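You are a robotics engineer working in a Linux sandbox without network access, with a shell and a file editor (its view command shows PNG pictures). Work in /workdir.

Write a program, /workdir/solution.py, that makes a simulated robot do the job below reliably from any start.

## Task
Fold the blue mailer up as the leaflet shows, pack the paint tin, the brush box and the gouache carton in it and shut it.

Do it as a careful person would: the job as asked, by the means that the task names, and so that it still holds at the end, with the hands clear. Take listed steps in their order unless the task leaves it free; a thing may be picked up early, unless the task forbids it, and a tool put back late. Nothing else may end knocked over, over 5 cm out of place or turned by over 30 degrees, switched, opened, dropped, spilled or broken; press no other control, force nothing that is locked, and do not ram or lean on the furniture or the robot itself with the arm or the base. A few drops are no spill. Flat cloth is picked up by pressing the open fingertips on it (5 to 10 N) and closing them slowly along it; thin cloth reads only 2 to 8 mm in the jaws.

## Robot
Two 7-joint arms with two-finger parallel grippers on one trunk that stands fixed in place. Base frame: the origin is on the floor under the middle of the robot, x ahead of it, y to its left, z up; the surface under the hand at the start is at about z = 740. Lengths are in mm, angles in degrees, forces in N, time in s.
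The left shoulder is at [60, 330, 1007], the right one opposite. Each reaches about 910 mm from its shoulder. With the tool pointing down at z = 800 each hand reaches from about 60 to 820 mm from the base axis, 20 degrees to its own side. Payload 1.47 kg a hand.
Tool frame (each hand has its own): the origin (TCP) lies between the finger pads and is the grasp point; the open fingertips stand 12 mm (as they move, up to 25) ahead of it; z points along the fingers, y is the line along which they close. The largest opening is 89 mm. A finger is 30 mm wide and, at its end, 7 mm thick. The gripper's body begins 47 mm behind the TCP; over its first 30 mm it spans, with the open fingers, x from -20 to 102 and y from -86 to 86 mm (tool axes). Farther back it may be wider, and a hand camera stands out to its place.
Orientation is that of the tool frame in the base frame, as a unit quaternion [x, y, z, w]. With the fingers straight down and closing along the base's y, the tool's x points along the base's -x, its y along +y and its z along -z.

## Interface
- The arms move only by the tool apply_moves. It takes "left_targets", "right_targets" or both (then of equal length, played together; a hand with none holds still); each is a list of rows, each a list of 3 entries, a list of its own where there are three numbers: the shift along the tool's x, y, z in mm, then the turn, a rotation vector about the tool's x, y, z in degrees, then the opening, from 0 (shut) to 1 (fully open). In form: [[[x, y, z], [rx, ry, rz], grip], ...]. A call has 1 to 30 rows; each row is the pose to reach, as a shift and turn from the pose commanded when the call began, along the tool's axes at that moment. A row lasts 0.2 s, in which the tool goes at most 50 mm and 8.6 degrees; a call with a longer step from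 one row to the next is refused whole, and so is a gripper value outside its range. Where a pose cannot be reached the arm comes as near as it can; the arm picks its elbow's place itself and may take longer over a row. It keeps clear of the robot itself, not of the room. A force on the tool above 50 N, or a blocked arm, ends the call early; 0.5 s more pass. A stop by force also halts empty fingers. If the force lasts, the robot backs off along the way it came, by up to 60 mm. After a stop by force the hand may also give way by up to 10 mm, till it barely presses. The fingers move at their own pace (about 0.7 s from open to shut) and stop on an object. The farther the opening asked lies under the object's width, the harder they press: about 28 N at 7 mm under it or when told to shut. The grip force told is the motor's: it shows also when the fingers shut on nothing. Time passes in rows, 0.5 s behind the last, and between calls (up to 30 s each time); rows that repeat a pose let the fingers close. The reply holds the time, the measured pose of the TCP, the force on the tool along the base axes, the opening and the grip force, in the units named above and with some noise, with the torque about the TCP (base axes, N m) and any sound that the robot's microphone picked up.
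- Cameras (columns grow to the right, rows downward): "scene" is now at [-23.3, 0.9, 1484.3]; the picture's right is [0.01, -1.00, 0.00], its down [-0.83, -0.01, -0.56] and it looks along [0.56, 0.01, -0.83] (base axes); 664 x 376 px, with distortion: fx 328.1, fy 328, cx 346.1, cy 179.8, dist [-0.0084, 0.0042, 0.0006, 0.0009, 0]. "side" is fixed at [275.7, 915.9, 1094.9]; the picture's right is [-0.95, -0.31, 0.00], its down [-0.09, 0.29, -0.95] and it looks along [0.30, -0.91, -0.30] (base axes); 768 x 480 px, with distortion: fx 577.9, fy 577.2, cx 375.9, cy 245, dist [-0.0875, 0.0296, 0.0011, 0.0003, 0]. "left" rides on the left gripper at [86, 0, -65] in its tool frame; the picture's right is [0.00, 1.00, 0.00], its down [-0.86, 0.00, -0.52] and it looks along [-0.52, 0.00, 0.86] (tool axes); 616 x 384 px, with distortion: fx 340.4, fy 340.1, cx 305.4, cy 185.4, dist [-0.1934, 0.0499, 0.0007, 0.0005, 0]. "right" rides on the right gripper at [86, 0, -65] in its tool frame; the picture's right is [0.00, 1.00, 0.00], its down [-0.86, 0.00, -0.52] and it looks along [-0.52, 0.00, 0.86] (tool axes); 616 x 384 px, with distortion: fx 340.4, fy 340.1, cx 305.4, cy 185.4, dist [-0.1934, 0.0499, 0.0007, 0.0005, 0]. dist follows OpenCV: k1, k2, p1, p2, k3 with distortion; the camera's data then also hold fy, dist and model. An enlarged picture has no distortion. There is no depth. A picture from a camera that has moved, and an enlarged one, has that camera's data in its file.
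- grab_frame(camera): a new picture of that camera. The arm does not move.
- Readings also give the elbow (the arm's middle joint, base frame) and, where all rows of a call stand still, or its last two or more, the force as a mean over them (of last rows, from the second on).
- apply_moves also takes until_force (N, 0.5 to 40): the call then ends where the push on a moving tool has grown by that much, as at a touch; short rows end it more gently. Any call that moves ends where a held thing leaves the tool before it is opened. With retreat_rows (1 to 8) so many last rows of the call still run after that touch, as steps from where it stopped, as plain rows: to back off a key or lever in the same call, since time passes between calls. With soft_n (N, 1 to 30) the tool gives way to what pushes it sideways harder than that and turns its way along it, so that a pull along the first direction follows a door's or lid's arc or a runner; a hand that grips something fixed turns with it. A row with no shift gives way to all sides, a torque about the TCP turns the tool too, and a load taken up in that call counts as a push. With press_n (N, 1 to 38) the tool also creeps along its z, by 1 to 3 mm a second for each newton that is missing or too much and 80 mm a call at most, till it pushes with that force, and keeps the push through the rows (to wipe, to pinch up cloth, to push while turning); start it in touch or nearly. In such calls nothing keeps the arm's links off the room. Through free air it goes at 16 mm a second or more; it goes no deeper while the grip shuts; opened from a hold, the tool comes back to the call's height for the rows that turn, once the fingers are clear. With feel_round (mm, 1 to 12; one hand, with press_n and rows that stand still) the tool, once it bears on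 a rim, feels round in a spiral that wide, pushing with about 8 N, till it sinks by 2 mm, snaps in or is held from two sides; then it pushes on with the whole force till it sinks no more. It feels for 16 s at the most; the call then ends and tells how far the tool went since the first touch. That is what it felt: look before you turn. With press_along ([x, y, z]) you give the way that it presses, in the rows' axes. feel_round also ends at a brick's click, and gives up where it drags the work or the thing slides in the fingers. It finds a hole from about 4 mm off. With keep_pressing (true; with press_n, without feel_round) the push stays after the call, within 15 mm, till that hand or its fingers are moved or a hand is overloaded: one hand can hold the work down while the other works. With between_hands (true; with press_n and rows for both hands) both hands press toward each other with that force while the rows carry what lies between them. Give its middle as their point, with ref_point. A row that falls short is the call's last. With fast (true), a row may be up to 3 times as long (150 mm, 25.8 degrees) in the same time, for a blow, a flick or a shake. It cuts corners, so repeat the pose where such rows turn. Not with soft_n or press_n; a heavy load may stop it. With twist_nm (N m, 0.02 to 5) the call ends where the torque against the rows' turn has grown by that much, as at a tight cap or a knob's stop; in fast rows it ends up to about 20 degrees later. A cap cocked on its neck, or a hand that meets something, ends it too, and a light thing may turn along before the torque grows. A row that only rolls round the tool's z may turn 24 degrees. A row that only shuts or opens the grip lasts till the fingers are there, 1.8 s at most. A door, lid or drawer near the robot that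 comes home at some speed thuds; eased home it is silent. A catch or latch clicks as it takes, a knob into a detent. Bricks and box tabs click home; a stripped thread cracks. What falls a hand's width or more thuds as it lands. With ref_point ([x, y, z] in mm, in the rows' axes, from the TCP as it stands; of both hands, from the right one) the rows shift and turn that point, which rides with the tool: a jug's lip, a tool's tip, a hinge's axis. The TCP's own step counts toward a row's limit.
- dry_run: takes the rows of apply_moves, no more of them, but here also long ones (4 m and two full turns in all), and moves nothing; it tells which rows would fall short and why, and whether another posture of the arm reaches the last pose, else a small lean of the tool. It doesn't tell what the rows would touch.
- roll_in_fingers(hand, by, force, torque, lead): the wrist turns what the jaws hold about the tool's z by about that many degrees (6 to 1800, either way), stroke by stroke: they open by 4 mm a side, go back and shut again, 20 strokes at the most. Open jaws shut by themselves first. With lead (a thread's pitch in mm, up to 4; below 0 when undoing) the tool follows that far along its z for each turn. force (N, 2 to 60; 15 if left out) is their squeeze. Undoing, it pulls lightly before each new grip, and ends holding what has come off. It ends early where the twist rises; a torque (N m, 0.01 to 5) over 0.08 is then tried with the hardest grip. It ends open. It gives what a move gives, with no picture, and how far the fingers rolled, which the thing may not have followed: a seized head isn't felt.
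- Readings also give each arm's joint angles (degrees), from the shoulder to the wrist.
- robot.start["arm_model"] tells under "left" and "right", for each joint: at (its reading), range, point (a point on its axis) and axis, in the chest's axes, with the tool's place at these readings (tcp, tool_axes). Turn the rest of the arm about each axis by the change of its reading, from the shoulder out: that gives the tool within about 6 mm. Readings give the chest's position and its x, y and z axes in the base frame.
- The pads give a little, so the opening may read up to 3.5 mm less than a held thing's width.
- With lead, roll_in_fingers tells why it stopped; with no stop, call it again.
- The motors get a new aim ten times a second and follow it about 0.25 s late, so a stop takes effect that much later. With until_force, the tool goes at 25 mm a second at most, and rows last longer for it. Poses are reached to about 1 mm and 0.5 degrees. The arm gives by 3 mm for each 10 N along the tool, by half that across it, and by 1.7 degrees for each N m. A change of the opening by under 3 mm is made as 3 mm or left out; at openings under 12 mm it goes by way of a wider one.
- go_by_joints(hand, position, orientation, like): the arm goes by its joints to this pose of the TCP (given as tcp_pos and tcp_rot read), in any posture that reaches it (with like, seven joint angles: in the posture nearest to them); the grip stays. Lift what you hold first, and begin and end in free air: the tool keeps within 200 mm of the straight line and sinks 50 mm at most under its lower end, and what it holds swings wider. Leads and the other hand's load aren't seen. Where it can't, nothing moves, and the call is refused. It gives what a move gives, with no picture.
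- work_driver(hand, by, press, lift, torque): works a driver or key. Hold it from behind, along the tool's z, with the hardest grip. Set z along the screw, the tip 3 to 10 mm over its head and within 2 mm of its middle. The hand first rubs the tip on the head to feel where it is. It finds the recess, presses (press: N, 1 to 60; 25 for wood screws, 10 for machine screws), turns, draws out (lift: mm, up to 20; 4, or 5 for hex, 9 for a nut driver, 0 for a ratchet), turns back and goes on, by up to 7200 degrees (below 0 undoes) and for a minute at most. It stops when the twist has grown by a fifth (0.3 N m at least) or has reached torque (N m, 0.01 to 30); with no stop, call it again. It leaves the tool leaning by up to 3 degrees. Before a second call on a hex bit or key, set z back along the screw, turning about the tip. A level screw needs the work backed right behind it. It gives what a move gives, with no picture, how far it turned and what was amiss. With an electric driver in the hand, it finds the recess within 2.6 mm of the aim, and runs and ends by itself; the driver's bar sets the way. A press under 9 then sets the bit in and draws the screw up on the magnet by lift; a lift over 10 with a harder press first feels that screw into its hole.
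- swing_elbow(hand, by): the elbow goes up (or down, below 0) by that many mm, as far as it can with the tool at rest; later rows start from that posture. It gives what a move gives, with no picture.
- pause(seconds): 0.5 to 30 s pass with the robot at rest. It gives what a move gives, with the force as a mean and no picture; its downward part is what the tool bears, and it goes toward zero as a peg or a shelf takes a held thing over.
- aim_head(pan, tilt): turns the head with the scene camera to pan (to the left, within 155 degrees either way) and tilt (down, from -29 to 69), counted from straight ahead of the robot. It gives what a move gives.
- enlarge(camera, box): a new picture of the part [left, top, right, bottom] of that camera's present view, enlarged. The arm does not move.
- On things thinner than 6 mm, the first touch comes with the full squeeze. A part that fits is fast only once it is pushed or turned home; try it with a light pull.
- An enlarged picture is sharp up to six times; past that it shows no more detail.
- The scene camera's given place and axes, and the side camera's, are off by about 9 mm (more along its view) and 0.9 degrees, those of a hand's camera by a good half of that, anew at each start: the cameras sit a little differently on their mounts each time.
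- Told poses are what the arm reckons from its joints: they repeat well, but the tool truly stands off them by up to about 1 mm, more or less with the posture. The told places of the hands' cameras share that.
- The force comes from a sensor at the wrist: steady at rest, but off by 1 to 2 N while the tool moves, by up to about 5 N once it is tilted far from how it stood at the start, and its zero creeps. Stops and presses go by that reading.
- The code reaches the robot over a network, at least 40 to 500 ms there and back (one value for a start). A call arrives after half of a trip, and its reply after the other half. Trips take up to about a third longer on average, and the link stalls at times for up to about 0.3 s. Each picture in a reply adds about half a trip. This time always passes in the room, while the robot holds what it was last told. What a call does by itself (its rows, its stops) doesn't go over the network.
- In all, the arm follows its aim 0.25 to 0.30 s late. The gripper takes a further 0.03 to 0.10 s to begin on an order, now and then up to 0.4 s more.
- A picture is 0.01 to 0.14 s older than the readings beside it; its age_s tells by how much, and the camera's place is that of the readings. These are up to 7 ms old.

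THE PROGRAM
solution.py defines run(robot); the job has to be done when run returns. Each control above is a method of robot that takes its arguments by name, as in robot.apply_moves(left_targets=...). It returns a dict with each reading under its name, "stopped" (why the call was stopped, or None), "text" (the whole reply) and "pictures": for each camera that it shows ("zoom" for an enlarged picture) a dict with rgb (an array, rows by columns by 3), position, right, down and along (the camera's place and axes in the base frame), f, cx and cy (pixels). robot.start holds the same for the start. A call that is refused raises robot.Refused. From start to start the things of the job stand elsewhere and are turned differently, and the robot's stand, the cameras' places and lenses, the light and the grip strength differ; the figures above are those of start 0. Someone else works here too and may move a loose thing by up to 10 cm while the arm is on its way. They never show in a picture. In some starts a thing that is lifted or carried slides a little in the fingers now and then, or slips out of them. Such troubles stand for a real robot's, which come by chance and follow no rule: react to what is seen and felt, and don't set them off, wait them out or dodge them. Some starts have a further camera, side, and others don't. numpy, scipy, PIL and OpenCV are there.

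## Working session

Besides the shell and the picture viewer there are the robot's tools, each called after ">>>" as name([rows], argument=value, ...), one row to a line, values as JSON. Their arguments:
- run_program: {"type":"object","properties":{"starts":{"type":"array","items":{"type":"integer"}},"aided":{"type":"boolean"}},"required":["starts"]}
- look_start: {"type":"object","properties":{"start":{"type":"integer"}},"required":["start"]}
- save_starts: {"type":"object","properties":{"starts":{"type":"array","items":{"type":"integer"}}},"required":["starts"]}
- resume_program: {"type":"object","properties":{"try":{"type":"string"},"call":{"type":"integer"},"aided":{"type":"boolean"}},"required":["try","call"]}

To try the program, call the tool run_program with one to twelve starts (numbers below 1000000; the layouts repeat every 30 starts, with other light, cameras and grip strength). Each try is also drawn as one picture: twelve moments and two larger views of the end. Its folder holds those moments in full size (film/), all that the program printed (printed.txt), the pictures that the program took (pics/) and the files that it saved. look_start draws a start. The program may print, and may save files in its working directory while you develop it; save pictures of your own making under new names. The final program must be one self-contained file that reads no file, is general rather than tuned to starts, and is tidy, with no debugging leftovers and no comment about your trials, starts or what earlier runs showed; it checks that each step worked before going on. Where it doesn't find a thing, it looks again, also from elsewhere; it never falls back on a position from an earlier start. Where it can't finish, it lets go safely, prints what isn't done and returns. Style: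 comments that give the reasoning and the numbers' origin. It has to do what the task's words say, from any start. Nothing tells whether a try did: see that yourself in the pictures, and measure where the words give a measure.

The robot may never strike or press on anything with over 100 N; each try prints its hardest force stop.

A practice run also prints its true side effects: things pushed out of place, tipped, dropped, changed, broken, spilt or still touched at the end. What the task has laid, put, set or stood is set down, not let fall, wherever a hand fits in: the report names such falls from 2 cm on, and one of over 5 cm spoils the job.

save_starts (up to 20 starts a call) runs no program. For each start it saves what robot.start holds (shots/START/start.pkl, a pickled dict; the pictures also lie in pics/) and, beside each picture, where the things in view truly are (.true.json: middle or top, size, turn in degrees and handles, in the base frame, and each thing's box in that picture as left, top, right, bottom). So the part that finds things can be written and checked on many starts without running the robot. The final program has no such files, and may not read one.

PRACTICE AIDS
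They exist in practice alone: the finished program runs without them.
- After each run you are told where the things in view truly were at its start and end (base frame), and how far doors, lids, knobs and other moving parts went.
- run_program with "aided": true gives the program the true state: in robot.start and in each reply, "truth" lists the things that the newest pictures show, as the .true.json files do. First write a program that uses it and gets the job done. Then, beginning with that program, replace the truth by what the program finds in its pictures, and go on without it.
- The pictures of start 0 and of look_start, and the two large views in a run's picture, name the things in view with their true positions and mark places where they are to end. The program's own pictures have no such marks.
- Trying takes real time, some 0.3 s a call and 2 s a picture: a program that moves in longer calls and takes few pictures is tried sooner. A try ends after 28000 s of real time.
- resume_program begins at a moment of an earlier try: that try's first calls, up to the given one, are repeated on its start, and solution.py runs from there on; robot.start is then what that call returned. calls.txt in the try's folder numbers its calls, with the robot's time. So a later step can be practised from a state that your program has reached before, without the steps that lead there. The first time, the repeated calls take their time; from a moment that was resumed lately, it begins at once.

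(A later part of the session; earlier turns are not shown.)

```bash
cd /workdir; ls; wc -l src/*; cat dev/mk.sh; ls runs | tail -20
```

```text
__pycache__
dev
pics
runs
shots
solution.py
src
start0
view
   506 src/1_rig.py
   151 src/2_bodies.py
   383 src/3_sight.py
   312 src/4_job.py
   409 src/5_fold.py
   476 src/6_pack.py
  2237 total
#!/bin/bash
# mk.sh                      pure program
# mk.sh dev "PY" [state]     with hook; PY = extra python; state = runs/X/state_K.pkl
cd /workdir
cat src/[0-9]_*.py > solution.py
if [ $# -gt 0 ]; then cat dev/hook.py >> solution.py
  if [ -n "$3" ]; then python3 - "$3" >> solution.py <<'P'
import sys,base64,re,zlib,pickle
b=open(sys.argv[1],'rb').read(); S=zlib.decompress(b)
print("FIRST=%s; STATE=%r"%(re.search(r'state_(\d+)',sys.argv[1]).group(1),base64.b64encode(zlib.compress(S,9)).decode()))
print('resume at call',pickle.loads(S)['n'],file=sys.stderr)
P
  fi
  if [ -f "$2" ]; then cat "$2" >> solution.py; else echo -e "$2" >> solution.py; fi
fi
python3 -m py_compile solution.py
103_start86
103_start87
103_start88
103_start89
103_start90
103_start91
104_start83
105_start83
106_start100
106_start101
106_start102
106_start104
106_start92
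106_start93
106_start94
106_start95
106_start96
106_start97
106_start98
106_start99
```

```bash
cd /workdir; cat src/5_fold.py
```

```text
# ------------------------------------------------------------------------------ folding the tray

def survey(job):
    """Find the flat mailer, and what else is on the table."""
    rig, eyes = job.rig, job.eyes
    wide = [eyes.grab("scene")]                  # each picture shows what an arm hides in another
    rig.call("aim_head", pan=3, tilt=54)
    for side in (RIGHT, LEFT):
        rig.park(side)
    for view in job.lookouts():
        wide.append(view)
        box, contrast = search(Mailer(500, 150, -90), view, (250, 750), (-200, 550), range(-180, 180, 10))
        if contrast > 0.4:
            break
    else:
        raise Trouble("the mailer is not to be seen")
    job.box = fit(box, [view], PLACE_SPREAD, VERY_FAR).body
    job.room = Room(wide, job.box)
    rig.things = lambda: [job.box.balls(), job.room.balls]
    wide.append(job.true_up(LEFT, ((95, 15, 60), (10, 0, 0), (-85, -5, -60)), dict(x=30, y=30, yaw=5), VERY_FAR))
    for view in wide:
        view.remount(eyes.mounts[view.camera])
    job.room = Room(wide, job.box)
    rig.arms[RIGHT].bound = min(rig.arms[RIGHT].bound, job.room.right_end + 45)


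def bearing(place, u, toward, lean, facing, w):
    """Shut fingers on the base.  They lean out of the other hand's way, and bear on the long edge
    of the lower fingertip."""
    out = vec(sin(toward), cos(toward), 0)
    return place.pose((u, 35, w), -out * sin(lean) + DOWN * cos(lean), facing * np.cross(UP, out), 0,
                      (0, PAD * facing, TIP))


def pushing(place, u, facing, v, w, lean=0):
    """Shut fingers that push toward the back; the point is the tip of the leading one."""
    return place.pose((u, v, w), vec(0, sin(lean), -cos(lean)), vec(facing, 0, 0), 0, (0, -PAD * facing, TIP))


def on_edge(push, angle, overlap=0):
    """On the front wall's edge, and reaching down past it by so much.  The hand leans more and
    more, which in the end clears the wall's top."""
    lean = np.interp(angle, (6, 15, 40, 90), (0, 8, 14, 25))
    slant = min(lean, 90 - angle)                # of the finger, or of the wall once that is steeper
    return push(-HALF_V - WALL * cos(angle) - MID * sin(angle) + overlap * sin(slant),
                WALL * sin(angle) - overlap * cos(slant), lean)


def front_way(push):
    return [push(-142, 85), push(-142, 25), push(-138, 0), *(on_edge(push, a, 12) for a in (35, 70, 105)),
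            push(-130, 55), push(-135, 105)]


def share_front(job):
    """Which hand is to fold the front wall, and how both hands are to stand.

    Returns the score, that hand's side, the two hands' pose functions, and the balls that the
    folding arm sweeps.
    """
    rig, place, best = job.rig, job.box.place, (-99,)
    for side, u, facing in itertools.product(HAND, (45, -45), (1, -1)):
        push = partial(pushing, place, u, facing)
        fold = rig.plan(side, front_way(push))
        footing = job.room.lookup(job.room.inside, place.world((u, -145, 0)))      # it starts on the table
        if min(fold.score, footing) > best[0]:
            swept = np.vstack([rig.arms[side].balls(q, 0) for q in fold.postures[2:-1]])
            for toward, lean, camera in ((-90 * side, 8, -side), (-90 * side, 25, -side), (-45 * side, 25, -side),
                                         (0, 15, 1), (0, 15, -1)):
                bear = partial(bearing, place, u, toward, lean, camera)
                score = min(rig.plan(-side, [bear(70), bear(3)], swept).score, fold.score, footing) - lean / 15
                if score > best[0]:
                    best = (score, side, push, bear, swept)
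    return best


def push_back(job):
    """Push the flat mailer away from the robot, with one hand against each side flap."""
    rig, place = job.rig, job.box.place
    for by in range(100, 0, -10):
        goal = Place(*place.world((0, by, 0))[:2], place.yaw)
        if goal.x < 570 and job.room_at(goal, job.shape()) > 10:
            break
    else:
        return
    ways = {}
    for side in HAND:
        # The tips stay 2 mm up: dragged over the table, they would dig in.
        corners = ((-77, 70), (-77, 20), (-77, 2), (by - HALF_V, 2), (by - 77, 10), (by - 77, 70))
        ways[side] = max(([pushing(place, 205 * side, facing, *corner) for corner in corners] for facing in (1, -1)),
                         key=lambda way: rig.plan(side, way).score)
        rig.fly(side, *ways[side])
    rig.move({side: way[1:2] for side, way in ways.items()})
    job.confirm(place)
    rig.move({side: [way[2], STAY, way[3], STAY, *way[4:]] for side, way in ways.items()}, step=7)
    job.box = job.box.at(goal)
    rig.park_both()
    job.look()


def lift_edge(rig, place, folder, push, unloaded):
    """Push shut fingertips against the flat front wall's edge, and lift that by friction.

    The edge takes 3.5 N to lift and friction is 0.45, so the push has to be 8 N and is better
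    twice that.  But it must not pass what the other hand holds, by its own pull and through the
    table's friction (0.42): the sheet would jerk away under it.
    """
    holder = -folder
    rig.touch(folder, push(-138, -15))
    table = place.local(rig.spot(folder))[2]
    for pull in (0, 10):
        rig.exert({holder: unloaded[holder] + place.R @ (0, pull, 29)})
    held = (rig.read(holder, "force") - unloaded[holder]) @ place.R @ (0, 1, 0.42)
    for share in (0.9, 1, 0.85, 1):
        rig.go(folder, push(-136, table - 1), push(-127, table - 1), STAY, STAY, step=2.5)
        rig.exert({folder: unloaded[folder] + place.R @ (0, -share * held, 3)})
        lead = vec(*(rig.told[folder].p - on_edge(push, 0).p)[:2], table + 3)       # keeps that push
        rig.go(folder, *(shifted(on_edge(push, a), lead) for a in range(5, 41, 5)), *wait(1), step=2.5)
        borne = np.linalg.norm(rig.read(folder, "force") - unloaded[folder])
        rig.go(folder, push(-142, 35, 12), push(-142, 7, 10), step=10)
        if borne > 2:                            # else the edge has slipped off the fingers
            return
    raise Trouble("the front wall's edge does not come up")


def fold_front(job):
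    """One hand bears on the base.  The other lifts the front wall's edge, which then stays some
    20 mm up, takes it from lower down and sweeps the wall over."""
    rig = job.rig
    if job.look({"front": 20})["front"] > 42:
        return
    rig.move({side: [jaws(0)] for side in HAND})
    share = share_front(job)
    if share[0] < 7:                             # too near a shoulder, or the table's edge
        push_back(job)
        share = share_front(job)
    if share[0] < -10:
        raise Trouble("the mailer lies out of reach")
    _, folder, push, bear, swept = share
    holder, place, flat = -folder, job.box.place, job.box["front"] < 14

    way = front_way(push)
    rig.fly(folder, *way)
    rig.go(folder, way[1])
    rig.fly(holder, bear(70), bear(3), other=swept)
    rig.go(holder, bear(25))
    job.confirm(place)
    rig.move({holder: [bear(10), STAY, STAY], folder: [push(-138, 7)]})
    unloaded = {side: rig.read(side, "force") for side in HAND}
    rig.touch(holder, bear(-12))
    if flat:
        lift_edge(rig, place, folder, push, unloaded)
    rig.exert({holder: unloaded[holder] + place.R @ (0, 4, 17)})       # the sweep takes only 5 N
    rig.go(folder, push(-134, 7, 10), *(on_edge(push, a, 12) for a in range(25, 106, 5)), *wait(3), step=6)
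    job.expect({"front": job.front_at_rest})
    rig.go(folder, way[-2], step=15, turn=5)
    rig.go(holder, bear(30), bear(70))
    rig.park(holder)
    rig.go(folder, way[-1])
    rig.park(folder)
    if job.look({"front": 20})["front"] < 42:
        raise Trouble(f"the front wall stands at {job.box['front']:.0f} degrees only")


def lid_axes(slope):
    """Along the lid away from its crease, and out of its inner face."""
    return vec(0, cos(slope), sin(slope)), vec(0, -sin(slope), cos(slope))


def on_lid(s, slope, back=90):
    """The point of the lid's middle line that is s from its crease."""
    return vec(0, HALF_V + WALL * cos(back), MID + WALL * sin(back)) + s * lid_axes(slope)[0]


def on_wing(place, side, at, slope, fold, r, slant, facing, gap=None):
    """Fingers astride a wing, their tips r out from its crease abreast of a point of the lid.

    The hand slants toward the lid's far edge, and its camera faces that edge or (-1) the near one.
    """
    along, inward = lid_axes(slope)
    out = vec(side * cos(fold), 0, 0) + inward * sin(fold)
    return place.pose(at + (side * WING_U, 0, 0) + r * out, -out * cos(slant) - along * sin(slant),
                      facing * along, gap)


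def steering(place, back, slope=None, fold=None, gap=None):
    """The left hand on the lid's wing.  The lid soon stands up, and stays above the back wall.

    The grip is near the lid's crease: twice as far out, the torque would prise the jaws open.
    """
    slope = np.interp(back, (0, 40, 110, 158), (0, 85, 90, 105)) if slope is None else slope
    fold = np.interp(back, (15, 45), (40, 0)) if fold is None else fold
    return on_wing(place, LEFT, on_lid(42, slope, back), slope, fold, 19, 15, 1, gap)


BACK_STATION = Station(Place(450, 245, -66), RIGHT, [(-240, 130), (-240, 260)], lambda place: [
    (LEFT, [shifted(steering(place, 0), place.R @ (-90, 0, 80)), *(steering(place, a) for a in (0, 40, 110, 158))])])


def fold_back(job):
    """The back wall has no free edge, so it is steered by the lid's left wing.

    To stay upright it has to be folded to 158 degrees.
    """
    rig = job.rig
    folds = {"back": 10, "lid": 10, "left wing": 15}
    states = [{"back": back, "lid": lid, "left back ear": ears, "right back ear": ears}
              for back, lid, ears in ((0, 0, 0), (42, 28, 0), (80, -4, -5), (86, -14, -26))]
    job.hold(BACK_STATION, folds, states)
    hold, box = job.held, job.look(folds, states)
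    if box["back"] > 78:
        return
    place = box.place
    pinch = partial(steering, place)

    def scoop(gap, by=(0, 0, 0)):
        # The lower finger's pad stays where the wing is to come to lie, 40 degrees up.
        return shifted(pinch(0, gap=gap), place.R @ (by + max(gap / 2 - MID, 0) * vec(sin(40), 0, cos(40))))

    rising = [pinch(back) for back in np.linspace(min(box["back"] + 5, 110), 110, 22)]
    over = [pinch(back) for back in np.linspace(116, 158, 8)]
    if box["back"] < 20:
        # The holder lifts the whole sheet, and lays its wing down on the lower finger.
        rig.fly(LEFT, scoop(40, (-90, 0, 80)), scoop(40), *rising[::3], over[-1])
        rig.move({RIGHT: [hold.pose(job.front_at_rest + 3, lift=60)], LEFT: [scoop(40, (-90, 0, -2))]})
        rig.go(LEFT, scoop(40, (-25, 0, -2)), step=15)
        rig.move({RIGHT: [hold.pose(95, 45)], LEFT: [scoop(40)]}, step=10)
        rig.go(LEFT, scoop(27), scoop(18), STAY, scoop(0)._replace(gap=None))
    else:
        start = pinch(box["back"], box.slope, box["left wing"], 45)
        rig.fly(LEFT, drawn_back(start, 90), start, *rising[::3], over[-1])
        rig.move({RIGHT: [hold.pose(95, 45)], LEFT: [drawn_back(start, 60), start, STAY]}, step=20)
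    rig.grip(LEFT, "the lid's wing", CARD)
    job.expect({"back": 60, "lid": 0})
    rig.go(LEFT, *rising, STAY, turn=6)
    rig.go(RIGHT, hold.pose(57, 45))                # out of the way of the lid
    rig.go(LEFT, *over, STAY, STAY, turn=6)
    # The arm gives under the crease's force: make up for it, but stay under 28 N.
    crease = over[-1].R.T @ (place.world(on_lid(0, 0, 158) + (-WING_U, 0, 0)) - over[-1].p)
    for _ in range(2):
        rig.pause(4)
        short = place.local(rig.spot(LEFT, crease))[2] - on_lid(0, 0, 158)[2]
        more = min(short, 0.8 * (28 - rig.read(LEFT, "force")[2]))
        if more > 1:
            rig.go(LEFT, shifted(rig.told[LEFT], more * DOWN), STAY, step=4)
    rig.pause(4)
    # On the way back the wing is bent the other way, which takes out the set that it got.
    rig.go(LEFT, pinch(135, 100, 0), pinch(120, 95, 0), pinch(105, 85, 0), pinch(90, 76, -25), *wait(1.2),
           pinch(90, 78, 0), STAY)
    rig.go(RIGHT, hold.pose())
    rig.release(LEFT, 50)
    rig.go(LEFT, drawn_back(rig.told[LEFT], 110))
    if job.look({"back": 5, "lid": 6, "left wing": 8}, states[1:])["back"] < 78:
        raise Trouble(f"the back wall stands at {job.box['back']:.0f} degrees only")


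def leaning(place, side, u, v, w, lean, gap=0):
    """A hand that leans outward, with its jaws across a side wall and its camera to the front.

    The point, with u counted toward that side, is the tip of the inner finger's back.
    """
    return place.pose((side * u, v, w), vec(-side * sin(lean), 0, -cos(lean)), vec(0, -1, 0), gap,
                      (0, side * (gap / 2 + PAD), tip_ahead(gap)))


def ear_way(place, side, wall):
    """In behind an ear, round its upright crease to 125 degrees, and out again."""
    end, behind = (1, -54) if wall == "back" else (-1, -26)      # folding the back wall bent its ears back
    return [leaning(place, side, EAR_U + out, end * (HALF_V + MID - inward), w, 46) for out, inward, w in (
        (100, behind, 90), (100, behind, 50), (70, behind, 17), (36, behind, 17),
        (40, -10, 17), (35, 17, 17), (19, 33, 17), (1, 40, 17), (-15, 44, 17), (-32, 44, 17),
        (20, 40, 17), (100, 40, 60))]


def side_way(place, side):
    """Under a side flap, up with it, and over with its inner wall: three lists of poses."""
    def finger(u, w, lean=50, gap=0):
        return leaning(place, side, u, -15, w, lean, gap)

    under = [finger(275, 90), finger(275, 60), finger(270, 12), finger(232, 12)]
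    up = [finger(HALF_U + 128 * cos(a) + MID * sin(a), MID + 128 * sin(a)) for a in range(10, 91, 10)]
    # On the way over, the hand rights itself and opens, so that it comes down astride the wall.
    over = [finger(100 - 48 * sin(a), 75 + 48 * cos(a), 50 * (1 - a / 90), min(a, 75)) for a in range(0, 91, 15)]
    return under, up, over + [finger(55, 55, 0, 75), finger(55, 32, 0, 75)]


def pressing(place, side, w, lean=20, gap=None):
    """Astride a side wall.  Leaning back by 20 degrees, the hand has the edge of its palm on the
    wall's top when the fingertips are at w = 14."""
    return place.pose((99 * side, -35, w), vec(0, -sin(lean), -cos(lean)), vec(0, -1, 0), gap)


def side_station(side, wish):
    return Station(wish, -side, [(358 * side, -60), (358 * side, 30), (260 * side, 140)], lambda place: [
        (side, sum(side_way(place, side), [])[::3] + [pressing(place, side, 10)]),
        *((side, ear_way(place, side, wall)[::3]) for wall in ("back", "front"))])


SIDE_STATIONS = {LEFT: side_station(LEFT, Place(430, 230, -112)), RIGHT: side_station(RIGHT, Place(475, 300, -112))}


def ears_of(side):
    return {f"{HAND[side]} {wall} ear": wall for wall in ("back", "front")}


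def ears_out(box, side):
    """From 50 degrees on, the head camera sees an ear too nearly edge on to tell its fold."""
    return {ear: wall for ear, wall in ears_of(side).items() if box[ear] < 42}


def fold_ears(job, side):
    """Folded to 135 degrees, an ear stays at about 80."""
    rig = job.rig
    job.hold(SIDE_STATIONS[side])
    rig.go(side, jaws(0))
    for ear, wall in ears_out(job.box, side).items():
        way = ear_way(job.box.place, side, wall)
        rig.fly(side, *way)
        rig.go(side, *way[1:4], STAY)
        rig.go(side, *way[4:-2], step=10)
        rig.pause(6)
        rig.go(side, *way[-2:])
        job.expect({ear: 80})
    rig.park(side)
    if ears_out(job.look(dict.fromkeys(ears_of(side), 35)), side):
        raise Trouble("an ear still stands out")


def roll_side(job, side):
    """Raise the outer wall and roll the inner one down over the ears; the hand ends astride both."""
    rig = job.rig
    level, place = job.held.pose(), job.box.place
    under, up, over = side_way(place, side)
    rig.go(side, jaws(0))
    rig.fly(side, *under, *up[::4], *over[::2], pressing(place, side, 10))
    # The holder rolls the tray by 5 degrees about its far side, to let the finger under the flap.
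    roll, pivot = turned(place.R[:, 1], -5 * side), place.world((-side * HALF_U, 0, 0))
    rig.move({side: under[1:3], -side: [Pose(pivot + roll @ (level.p - pivot), roll @ level.R, None)]})
    rig.go(side, under[3], step=20)
    rig.go(-side, level)
    rig.go(side, *up, STAY, step=15)
    rig.go(side, *over[:-2], STAY, step=12)
    rig.go(side, over[-2], STAY, over[-1], STAY, step=8)


def recapture_side(job, side):
    """Right a wall that has sprung open again with the outer finger, and then bring the inner
    finger down on its inner wall."""
    place, angle = job.box.place, job.box[f"{HAND[side]} outer wall"]

    def righting(a, r=52, lean=50):
        gap = min(75, 50 / cos(lean) - PAD)
        return leaning(place, side, HALF_U + r * cos(a) + MID * sin(a) - (gap + PAD) * cos(lean), -15,
                       MID + r * sin(a) + (gap + PAD) * sin(lean), lean, gap)

    way = ([righting(angle - 12, 150)] + [righting(a) for a in np.linspace(angle - 15, 87, 6)]
           + [righting(87, lean=lean) for lean in (40, 30, 20, 10, 0)] + side_way(place, side)[2][-1:])
    job.rig.go(side, jaws(way[0].gap))
    job.rig.fly(side, *way[::2], pressing(place, side, 10))
    job.rig.go(side, *way[:-1], STAY, way[-1], STAY, step=8)


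def lock_side(job, side):
    """Fold a side wall double and push its tabs home in the base's slots."""
    rig = job.rig
    panels = [f"{HAND[side]} {name}" for name in ("outer wall", "wall top", "inner wall")]
    folds = {**dict.fromkeys(panels, 8), **dict.fromkeys(ears_of(side), 20)}
    flat, raised, curled, upright = (dict(zip(panels, angles))
                                     for angles in ((0, 0, 0), (50, 0, 0), (51, 45, 67), (90, 87, 93)))
    job.hold(SIDE_STATIONS[side], folds, (flat, raised, curled, upright))
    box = job.look(folds, (flat, raised, curled, upright))
    if box[panels[0]] < 20 and ears_out(box, side):
        fold_ears(job, side)
    press, clicks = partial(pressing, box.place, side), rig.clicks
    if box[panels[0]] > 80:                      # then its tabs have caught already, if only just
        clicks -= 2
        rig.go(side, jaws(30))
        rig.fly(side, press(120, 0), press(14))
        rig.go(side, press(25, 0), step=20)
    else:
        (recapture_side if box[panels[2]] > 35 else roll_side)(job, side)
    rig.go(side, jaws(30), STAY, jaws(18), STAY)
    for squeeze in (8, 6, 9):
        # Squeezed to its 9.5 mm, the double wall has its tabs over the slots.  They go in under
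        # 18 N on its top, and the fingers' friction takes up about as much again.
        rig.go(side, press(18), STAY, step=6, turn=5)
        rig.go(side, jaws(3), *wait(1))
        if rig.opening(side) < 6.5:
            raise Trouble("the side wall is not between the fingers")
        rig.go(side, jaws(squeeze), *wait(0.6))
        for w in range(12, -24, -4):
            rig.go(side, press(w), STAY, step=2)
            if rig.clicks >= clicks + 2 or np.linalg.norm(rig.read(side, "force")) > 38:
                break
        rig.go(side, press(15), STAY, step=5)
        rig.go(side, jaws(16))
        if rig.clicks >= clicks + 2:
            job.locked.add(side)
            job.expect({"back": 88})
            rig.go(side, press(-14), step=1.5, until_force=32)      # the click comes before the top is level
            break
    rig.go(side, press(20), jaws(27), press(25, 0), step=10, turn=5)
    rig.go(side, *(shifted(press(25, 0), box.place.R @ by) for by in ((0, 0, 60), (50 * side, -20, 110))))
    rig.park(side)
    if job.look({name: 5 for name in panels}, (curled, upright))[panels[0]] < 80:
        job.locked.discard(side)
    if side not in job.locked:
        raise Trouble("the tabs did not click home")
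```

```bash
cd /workdir; cat src/1_rig.py
```

```text
"""Fold a die-cut mailer, pack three goods in it and shut it, with two arms.

The mailer weighs under a newton and its creases are far stiffer than its grip on the table, so
one hand always holds it while the other folds.  Folded card springs back: a crease keeps about
0.63 of (fold - 8 degrees) after some seconds, so every panel is folded well past its place.

A jointed model of the mailer is fitted to the pictures before and after each step.  The fit says
where to go and whether the step worked; a step that did not is tried again.

Lengths are in mm, angles in degrees, forces in N.
"""
import itertools
import math
import re
from collections import namedtuple
from contextlib import suppress
from functools import partial

import cv2
import numpy as np
from scipy.spatial.transform import Rotation
from scipy.stats import theilslopes


class Trouble(Exception):
    """A step did not go as meant; the hands let go and it may be tried again."""


class Refusal(Trouble):
    """The robot refused a call, and nothing has moved."""


class OutOfReach(Trouble):
    """An arm does not get to where it is needed."""


# ---------------------------------------------------------------------------------- geometry

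TABLE = 740.0
UP = np.array([0.0, 0.0, 1.0])
DOWN = -UP
LEFT, RIGHT = -1, 1                  # a side is also the sign of the mailer's u on that side
HAND = {LEFT: "left", RIGHT: "right"}

FULL = 88.8                          # the largest opening, as it reads
TIP = 24.0                           # shut fingertips stand this far ahead of the TCP
PAD = 6.3                            # a fingertip's thickness
PAD_HALF = 15.0                      # and half its width
HAND_CAMERA = (86, 0, -65)           # its place in the tool's frame

# A pose of a hand: the TCP, the tool's axes as columns, the opening.  None leaves a part as it is.
Pose = namedtuple("Pose", "p R gap")
STAY = Pose(None, None, None)


def sin(angle):
    return math.sin(math.radians(angle))


def cos(angle):
    return math.cos(math.radians(angle))


def vec(*parts):
    return np.array(parts, float)


def unit(v):
    return np.asarray(v, float) / np.linalg.norm(v)


def turned(axis, angle):
    return Rotation.from_rotvec(unit(axis) * math.radians(angle)).as_matrix()


def turn_of(R):
    """The rotation vector of R, in degrees."""
    return np.degrees(Rotation.from_matrix(R).as_rotvec())


def first(items):
    return items[0]


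def wrap(angle, period=360):
    return (angle + period / 2) % period - period / 2


def tip_ahead(gap):
    """How far the fingertips stand ahead of the TCP: they swing on links 55 mm long."""
    return math.sqrt(55 ** 2 - (gap / 2 - 8.9) ** 2) - 30


def jaws(gap):
    return Pose(None, None, gap)


def wait(seconds):
    return [STAY] * round(seconds / 0.2)


def shifted(pose, by):
    return pose._replace(p=pose.p + by)


def drawn_back(pose, by):
    return shifted(pose, -by * pose.R[:, 2])


def steps_between(a, b, step, turn):
    """How many rows it takes from pose a to pose b."""
    swing = np.linalg.norm(turn_of(a.R.T @ b.R))
    return max(1, math.ceil(max(np.linalg.norm(b.p - a.p) / step, swing / turn) - 1e-6))


def between(a, b, count):
    """Poses on the straight way from a (left out) to b, all with b's opening."""
    swing = Rotation.from_matrix(a.R.T @ b.R).as_rotvec()
    return [Pose(a.p + (b.p - a.p) * t, a.R @ Rotation.from_rotvec(swing * t).as_matrix(), b.gap)
            for t in np.arange(1, count + 1) / count]


class Place:
    """A frame on the table.  For the mailer, u runs to its right, v to its back and w up."""

    def __init__(self, x, y, yaw):
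        self.x, self.y, self.yaw = float(x), float(y), float(yaw)
        self.origin = vec(x, y, TABLE)
        self.R = turned(UP, yaw)

    def world(self, points):
        return self.origin + np.asarray(points, float) @ self.R.T

    def local(self, points):
        return (np.asarray(points, float) - self.origin) @ self.R

    def pose(self, at, z, x, gap=None, spot=(0, 0, TIP)):
        """The hand with its z and x axes along these, and the given spot of the tool at a point."""
        z = unit(z)
        x = unit(x - z * (z @ x))
        R = self.R @ np.column_stack([x, np.cross(z, x), z])
        return Pose(self.world(at) - R @ spot, R, gap)

    def apart(self, other):
        """The distance and the turn to another place."""
        return vec(math.hypot(other.x - self.x, other.y - self.y), abs(wrap(other.yaw - self.yaw)))


BASE = Place(0, 0, 0)


# -------------------------------------------------------------------------------------- arms

Plan = namedtuple("Plan", "score postures")

WRIST_LEVER = 200.0      # weighs a radian of turn against mm of shift in the inverse kinematics


class Arm:
    """One arm's kinematics, to choose postures and to foresee where the links will be."""

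    def __init__(self, model, chest, chest_axes):
        axes = np.array(chest_axes, float)
        self.at = np.array(model["at"], float)
        self.low, self.high = np.array(model["range"], float).T
        self.points = chest + np.array(model["point"]) @ axes
        self.axes = np.array([unit(a) for a in model["axis"]]) @ axes
        self.tcp = chest + np.array(model["tcp"]) @ axes
        self.tool = (np.array(model["tool_axes"]) @ axes).T
        # A wall runs along the table's right end.  Till that is seen, the arm's y stays above
        # this bound, which is about where its own shoulder ends.
        self.bound = -445.0

    def forward(self, q):
        """The TCP, the tool's axes, and a point on and the direction of each joint's axis."""
        turns = Rotation.from_rotvec(self.axes * np.radians(q - self.at)[:, None]).as_matrix()
        R, t = np.eye(3), np.zeros(3)
        points, axes = np.empty((7, 3)), np.empty((7, 3))
        for i, turn in enumerate(turns):
            points[i], axes[i] = R @ self.points[i] + t, R @ self.axes[i]
            t = t + R @ (self.points[i] - turn @ self.points[i])
            R = R @ turn
        return R @ self.tcp + t, R @ self.tool, points, axes

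    def reach(self, pose, q, fresh=False):
        """The posture for a pose by least joint motion from q, as the robot does it in rows.

        A fresh search keeps q's swing of the elbow (joint 3) and stays within the joints' ranges.
        """
        for _ in range(50 if fresh else 15):
            p, R, points, axes = self.forward(q)
            error = np.r_[pose.p - p, WRIST_LEVER * np.radians(turn_of(pose.R @ R.T))]
            if np.linalg.norm(error) < 0.5:
                return q
            J = np.vstack([np.cross(axes, p - points).T, WRIST_LEVER * axes.T])
            if fresh:
                J[:, 2] = 0
            step = np.degrees(J.T @ np.linalg.solve(J @ J.T + 30 * np.eye(6), error))
            q = q + step * min(1, 25 / np.abs(step).max())
            if fresh:
                q = np.clip(np.r_[q[:6], wrap(q[6])], self.low, self.high)
        return None

    def follow(self, q, way):
        """The postures along a way that begins at posture q, or None if it is out of reach."""
        postures = [q]
        for a, b in zip(way, way[1:]):
            for pose in between(a, b, steps_between(a, b, 50, 15)):
                postures.append(self.reach(pose, postures[-1]))
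                if postures[-1] is None:
                    return None
        return np.array(postures)

    def rate(self, postures, other=None, gap=0):
        """The room left in the joints, in degrees (20 at best), less a price for odd postures and
        for coming near the wall or the other arm's balls."""
        room = min(np.minimum(postures - self.low, self.high - postures).min(),
                   postures[:, 3].min() - 25)              # a straight elbow has no reach left
        room = min(room, 8 + room / 3, 20)
        bodies = [self.balls(q, gap) for q in postures]
        apart = 99 if other is None else min(clearance(balls, other) for balls in bodies[::-2])
        swing = np.abs(postures[:, 2]).max()
        return (room - max(0, swing - 15) / 7 - max(0, 15 - apart) / 1.5 - 2 * max(0, 3 - apart)
                - max(0, 5 - min(map(self.wall_room, bodies))))

    def wall_room(self, balls):
        return (balls[:, 1] - balls[:, 3]).min() - self.bound

    def plan(self, way, other=None):
        """The best postures for a way; the score is below zero if there are no good ones."""
        toward = way[0].p - self.points[0]
        heading = math.degrees(math.atan2(toward[1], toward[0])) * self.axes[0][2]
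        best, gap = Plan(-99, None), max(pose.gap or 0 for pose in way)
        for swing in (0, 25, -25, 50, -50):
            found = []
            for roll in (0, 90, -90):
                q = self.reach(way[0], vec(heading, 10, swing, 100, roll, 70, 0), fresh=True)
                if q is None or any(np.abs(q - known).max() < 10 for known in found):
                    continue
                found.append(q)
                postures = self.follow(q, way)
                if postures is not None:
                    best = max(best, Plan(self.rate(postures, other, gap), postures), key=first)
            if best.score > 15 - abs(swing) / 10:
                break
        return best

    def balls(self, q, gap):
        """Balls (x, y, z, radius) that cover the arm and hand; the sizes are off its pictures."""
        p, R, at, axes = self.forward(q)
        bend = at[4] - axes[4] * 342.5 * np.sign(axes[4] @ (at[4] - at[3]))
        links = ((at[0], at[2], 62), (at[3] - 40 * axes[3], at[3] + 40 * axes[3], 62),
                 (at[3], bend, 58), (bend, at[4], 52),
                 (at[4] - 40 * axes[5], at[4] + 40 * axes[5], 52), (at[6] - 110 * R[:, 2], at[6], 46))
        balls = [(*point, radius) for a, b, radius in links
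                 for point in np.linspace(a, b, round(np.linalg.norm(b - a) / 40) + 1)]
        hand = [(0, 0, -120, 42), (-36, 0, -100, 28), (*HAND_CAMERA, 25), (55, 0, -85, 22)]
        for s in (-1, 1):
            hand += [(0, 18 * s, -80, 38), (0, (36 + 0.36 * gap) * s, -48, 22),
                     (0, (gap / 2 + 8) * s, -18, 20), (0, (gap / 2 + 2) * s, tip_ahead(gap) - 14, 17)]
        return np.array(balls + [(*(p + R @ ball[:3]), ball[3]) for ball in hand])


def clearance(balls, others):
    """The least gap between two sets of balls."""
    distance = np.linalg.norm(balls[:, None, :3] - others[None, :, :3], axis=2)
    return (distance - balls[:, None, 3] - others[None, :, 3]).min()


# Where the hands wait: high up, beside the work and out of the head camera's view of it.
PARK = {LEFT: BASE.pose((390, 500, 260), DOWN, vec(1, -1, 0)),
        RIGHT: BASE.pose((400, -320, 280), DOWN, vec(1, 1, 0))}


class Rig:
    """The robot's controls in terms of poses in the base frame."""

    def __init__(self, robot):
        self.robot = robot
        self.now = start = robot.start
        self.arms = {side: Arm(start["arm_model"][hand], np.array(start["chest position"]),
                               start["chest axes"]) for side, hand in HAND.items()}
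        self.told = {side: self.measured(side) for side in HAND}
        self.holds = {}                        # side: the opening under which the thing is lost
        self.clicks = 0
        self.things = list                     # gives a set of balls for each thing to keep off

    def call(self, control, **arguments):
        try:
            reply = getattr(self.robot, control)(**arguments)
        except self.robot.Refused as refusal:
            raise Refusal(f"{control} was refused: {refusal}") from None
        self.now = {**self.now, **reply}       # a reply with only a picture has no readings
        self.clicks += sum(line.count("click") for line in reply["text"].splitlines()
                           if line.startswith("heard"))
        return reply

    def read(self, side, name):
        return np.array(self.now[f"{HAND[side]}_{name}"], float)

    def wrench(self, side):
        return np.array([self.read(side, "force"), self.read(side, "moment")])

    def opening(self, side):
        return float(self.read(side, "opening"))

    def measured(self, side):
        R = Rotation.from_quat(self.read(side, "tcp_rot")).as_matrix()
        return Pose(self.read(side, "tcp_pos"), R, min(self.opening(side), FULL))

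    def spot(self, side, spot=(0, 0, TIP)):
        pose = self.measured(side)
        return pose.p + pose.R @ spot

    def balls(self, side):
        return self.arms[side].balls(self.read(side, "joint angles"), self.opening(side))

    def move(self, ways, step=40, turn=8, **options):
        """Play a way (a list of poses) for one hand or both; the n-th poses are reached together.

        step and turn are the mm and degrees per row.  Returns whether until_force ended it.
        """
        rows = {side: [self.told[side]] for side in ways}
        for i in range(max(map(len, ways.values()))):
            goals = {}
            for side, way in ways.items():
                goal = way[i] if i < len(way) else STAY
                goals[side] = Pose(*(old if new is None else new
                                     for old, new in zip(rows[side][-1], goal)))
            count = max(steps_between(rows[side][-1], goals[side], step, turn) for side in ways)
            for side in ways:
                rows[side] += between(rows[side][-1], goals[side], count)
        for begin in range(1, len(rows[side]), 30):
            stop = self.play({side: rows[side][begin:begin + 30] for side in ways}, options)
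            if "as much as was asked" in stop:
                return True
            if "left the tool" in stop:
                # A panel that springs off the fingers is reported like this too.  Nothing that
                # was held is lost (play has seen to that), so go on from the same row.
                row = begin + int(re.search(r"row (\d+)", stop).group(1)) - 1
                return self.move({side: rows[side][row:] or [STAY] for side in ways},
                                 step, turn, **options)
            if stop:
                raise Trouble(stop)
        return False

    def play(self, batch, options):
        """One call of apply_moves; returns why it stopped, or an empty text."""
        targets = {}
        for side, poses in batch.items():
            p, R, _ = self.told[side]
            targets[HAND[side] + "_targets"] = [
                [(R.T @ (pose.p - p)).tolist(), turn_of(R.T @ pose.R).tolist(), pose.gap / FULL]
                for pose in poses]
        reply = self.call("apply_moves", **targets, **options)
        stop = reply["stopped"] or ""
        short = "hand out of reach" in reply["text"]
        for side, poses in batch.items():
            self.told[side] = poses[-1]
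            if stop or short:
                self.told[side] = self.measured(side)._replace(gap=poses[-1].gap)
        if short:
            raise OutOfReach("a pose was out of reach")
        for side, least in list(self.holds.items()):
            if self.opening(side) < least:
                del self.holds[side]
                raise Trouble(f"the {HAND[side]} hand lost what it held")
        return stop

    def go(self, side, *way, **options):
        return self.move({side: way}, **options)

    def grip(self, side, what, width, gap=0):
        """Close on a thing of that width; a row of its own lasts till the fingers press."""
        self.go(side, jaws(gap))
        least = width - min(1.6 + width / 10, 3.5)                 # the pads give a little
        if not least < self.opening(side) < width + 3:
            raise Trouble(f"the {HAND[side]} hand did not get {what} "
                          f"(it reads {self.opening(side):.1f} mm)")
        self.holds[side] = least

    def release(self, side, gap):
        self.holds.pop(side, None)
        self.go(side, jaws(gap))

    def touch(self, side, pose, force=2):
        """Feel toward a pose that lies beyond a surface."""
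        if not self.go(side, pose, step=1.5, until_force=force):
            raise Trouble(f"the {HAND[side]} hand felt nothing where it should")

    def exert(self, forces):
        """Shift hands that point down and touch something, till their sensors read these forces.

        An arm gives by 0.3 mm a newton along the fingers, and by about 1 mm across them.  When
        stretched it gives more, and 35 mm off its aim it counts as blocked: so it gets 27 at most.
        """
        for _ in range(6):
            ways = {}
            for side, force in forces.items():
                missing, told = force - self.read(side, "force"), self.told[side]
                at = self.measured(side).p
                lead = told.p - at - np.clip(missing * (0.6, 0.6, 0.3), -6, 6)
                aim = at + lead * min(1, 27 / np.linalg.norm(lead))
                if np.linalg.norm(missing) > 3 and np.linalg.norm(aim - told.p) > 0.7:
                    ways[side] = [told._replace(p=aim), STAY, STAY]
            if not ways:
                return
            self.move(ways, step=3)

    def pause(self, seconds):
        self.call("pause", seconds=seconds)

    def plan(self, side, way, other=None):
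        return self.arms[side].plan(way, self.balls(-side) if other is None else other)

    def fly(self, side, *way, other=None):
        """Go by joints to the first pose of a way, in the posture that suits all of the way."""
        plan = self.plan(side, way, other)
        if plan.score < -15:
            raise OutOfReach(f"the {HAND[side]} arm cannot reach there")
        if not any(self.travel(side, plan.postures[0], way[0]) for _ in range(3)):
            raise OutOfReach(f"the {HAND[side]} arm found no way")

    def travel(self, side, goal, end):
        """Try the routes from here to a posture, and return whether the arm got there."""
        for route in self.routes(side, goal, end):
            for leg, (q, pose) in enumerate(route):
                try:
                    reply = self.call("go_by_joints", hand=HAND[side], position=pose.p.tolist(), like=q.tolist(),
                                      orientation=Rotation.from_matrix(pose.R).as_quat().tolist())
                except Refusal:
                    if leg:                      # the other routes do not begin here
                        return False
                    break
                reached = self.measured(side) if reply["stopped"] else pose
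                self.told[side] = reached._replace(gap=self.told[side].gap)
                if reply["stopped"]:
                    raise Trouble(reply["stopped"])
            else:
                return True
        return False

    def routes(self, side, goal, pose):
        """The clearest ways by joints to a posture, the short ones first.

        Joints move in step, so the hand swings wide; where that would brush something, the way
        leads over a higher pose above its start or end, or over the parking place, or the joints
        that roll and those that bend take turns.
        """
        arm, gap = self.arms[side], self.opening(side)
        here = self.read(side, "joint angles")
        obstacles = [balls for balls in self.things() + [self.balls(-side)] if len(balls)]

        def room(q):
            balls = arm.balls(q, gap)
            over_table = (balls[:, 2] - balls[:, 3]).min() - TABLE - 25      # goods are 25 high
            return [over_table, 20 + 3 * arm.wall_room(balls)] + [clearance(balls, thing) for thing in obstacles]

        def above(q, low):
            high = shifted(low, UP * max(TABLE + 300 - low.p[2], 0))
            postures = arm.follow(q, [low, high])
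            if postures is None or arm.rate(postures) < -10 or high.p[2] < low.p[2] + 30:
                return []
            return [(postures[-1], high)]

        def halfway(moved):
            q = np.where(moved, goal, here)
            return [(q, Pose(*arm.forward(q)[:2], None))]

        rise, fall = above(here, self.measured(side)), above(goal, pose)
        rolls = np.arange(7) % 2 == 0
        park = [(arm.plan([PARK[side]]).postures[0], PARK[side])]
        wanted = np.minimum(np.minimum(room(here), room(goal)), 20) - 3
        rated = []
        for via in ([], rise, fall, rise + fall, halfway(rolls), halfway(~rolls), park, rise + park + fall):
            route = via + [(goal, pose)]
            corners = [here] + [q for q, _ in route]
            spare = min((room(q) - wanted).min() for a, b in zip(corners, corners[1:])
                        for q in np.linspace(a, b, int(np.abs(b - a).max() / 6) + 3))
            rated.append((min(spare, 0), route))
        rated.sort(key=first, reverse=True)
        return [route for spare, route in rated if spare > rated[0][0] - 8]

    def parked(self, side):
        return np.linalg.norm(self.told[side].p - PARK[side].p) < 5

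    def park(self, side):
        if not self.parked(side):
            self.fly(side, PARK[side])

    def park_both(self):
        with suppress(OutOfReach):               # the other arm may have to go first
            self.park(LEFT)
        self.park(RIGHT)
        self.park(LEFT)

    def ease_off(self, side, by):
        """Shift a hand by so much, or by as much of it as keeps its arm off the wall."""
        arm, here = self.arms[side], self.told[side]
        least = min(arm.wall_room(self.balls(side)), -10)       # the bound has 45 mm to spare
        for share in (1, 0.6, 0.3):
            goal = shifted(here, share * by)
            postures = arm.follow(self.read(side, "joint angles"), [here, goal])
            if postures is not None and arm.wall_room(arm.balls(postures[-1], here.gap)) >= least:
                self.go(side, goal, step=20)
                return
```

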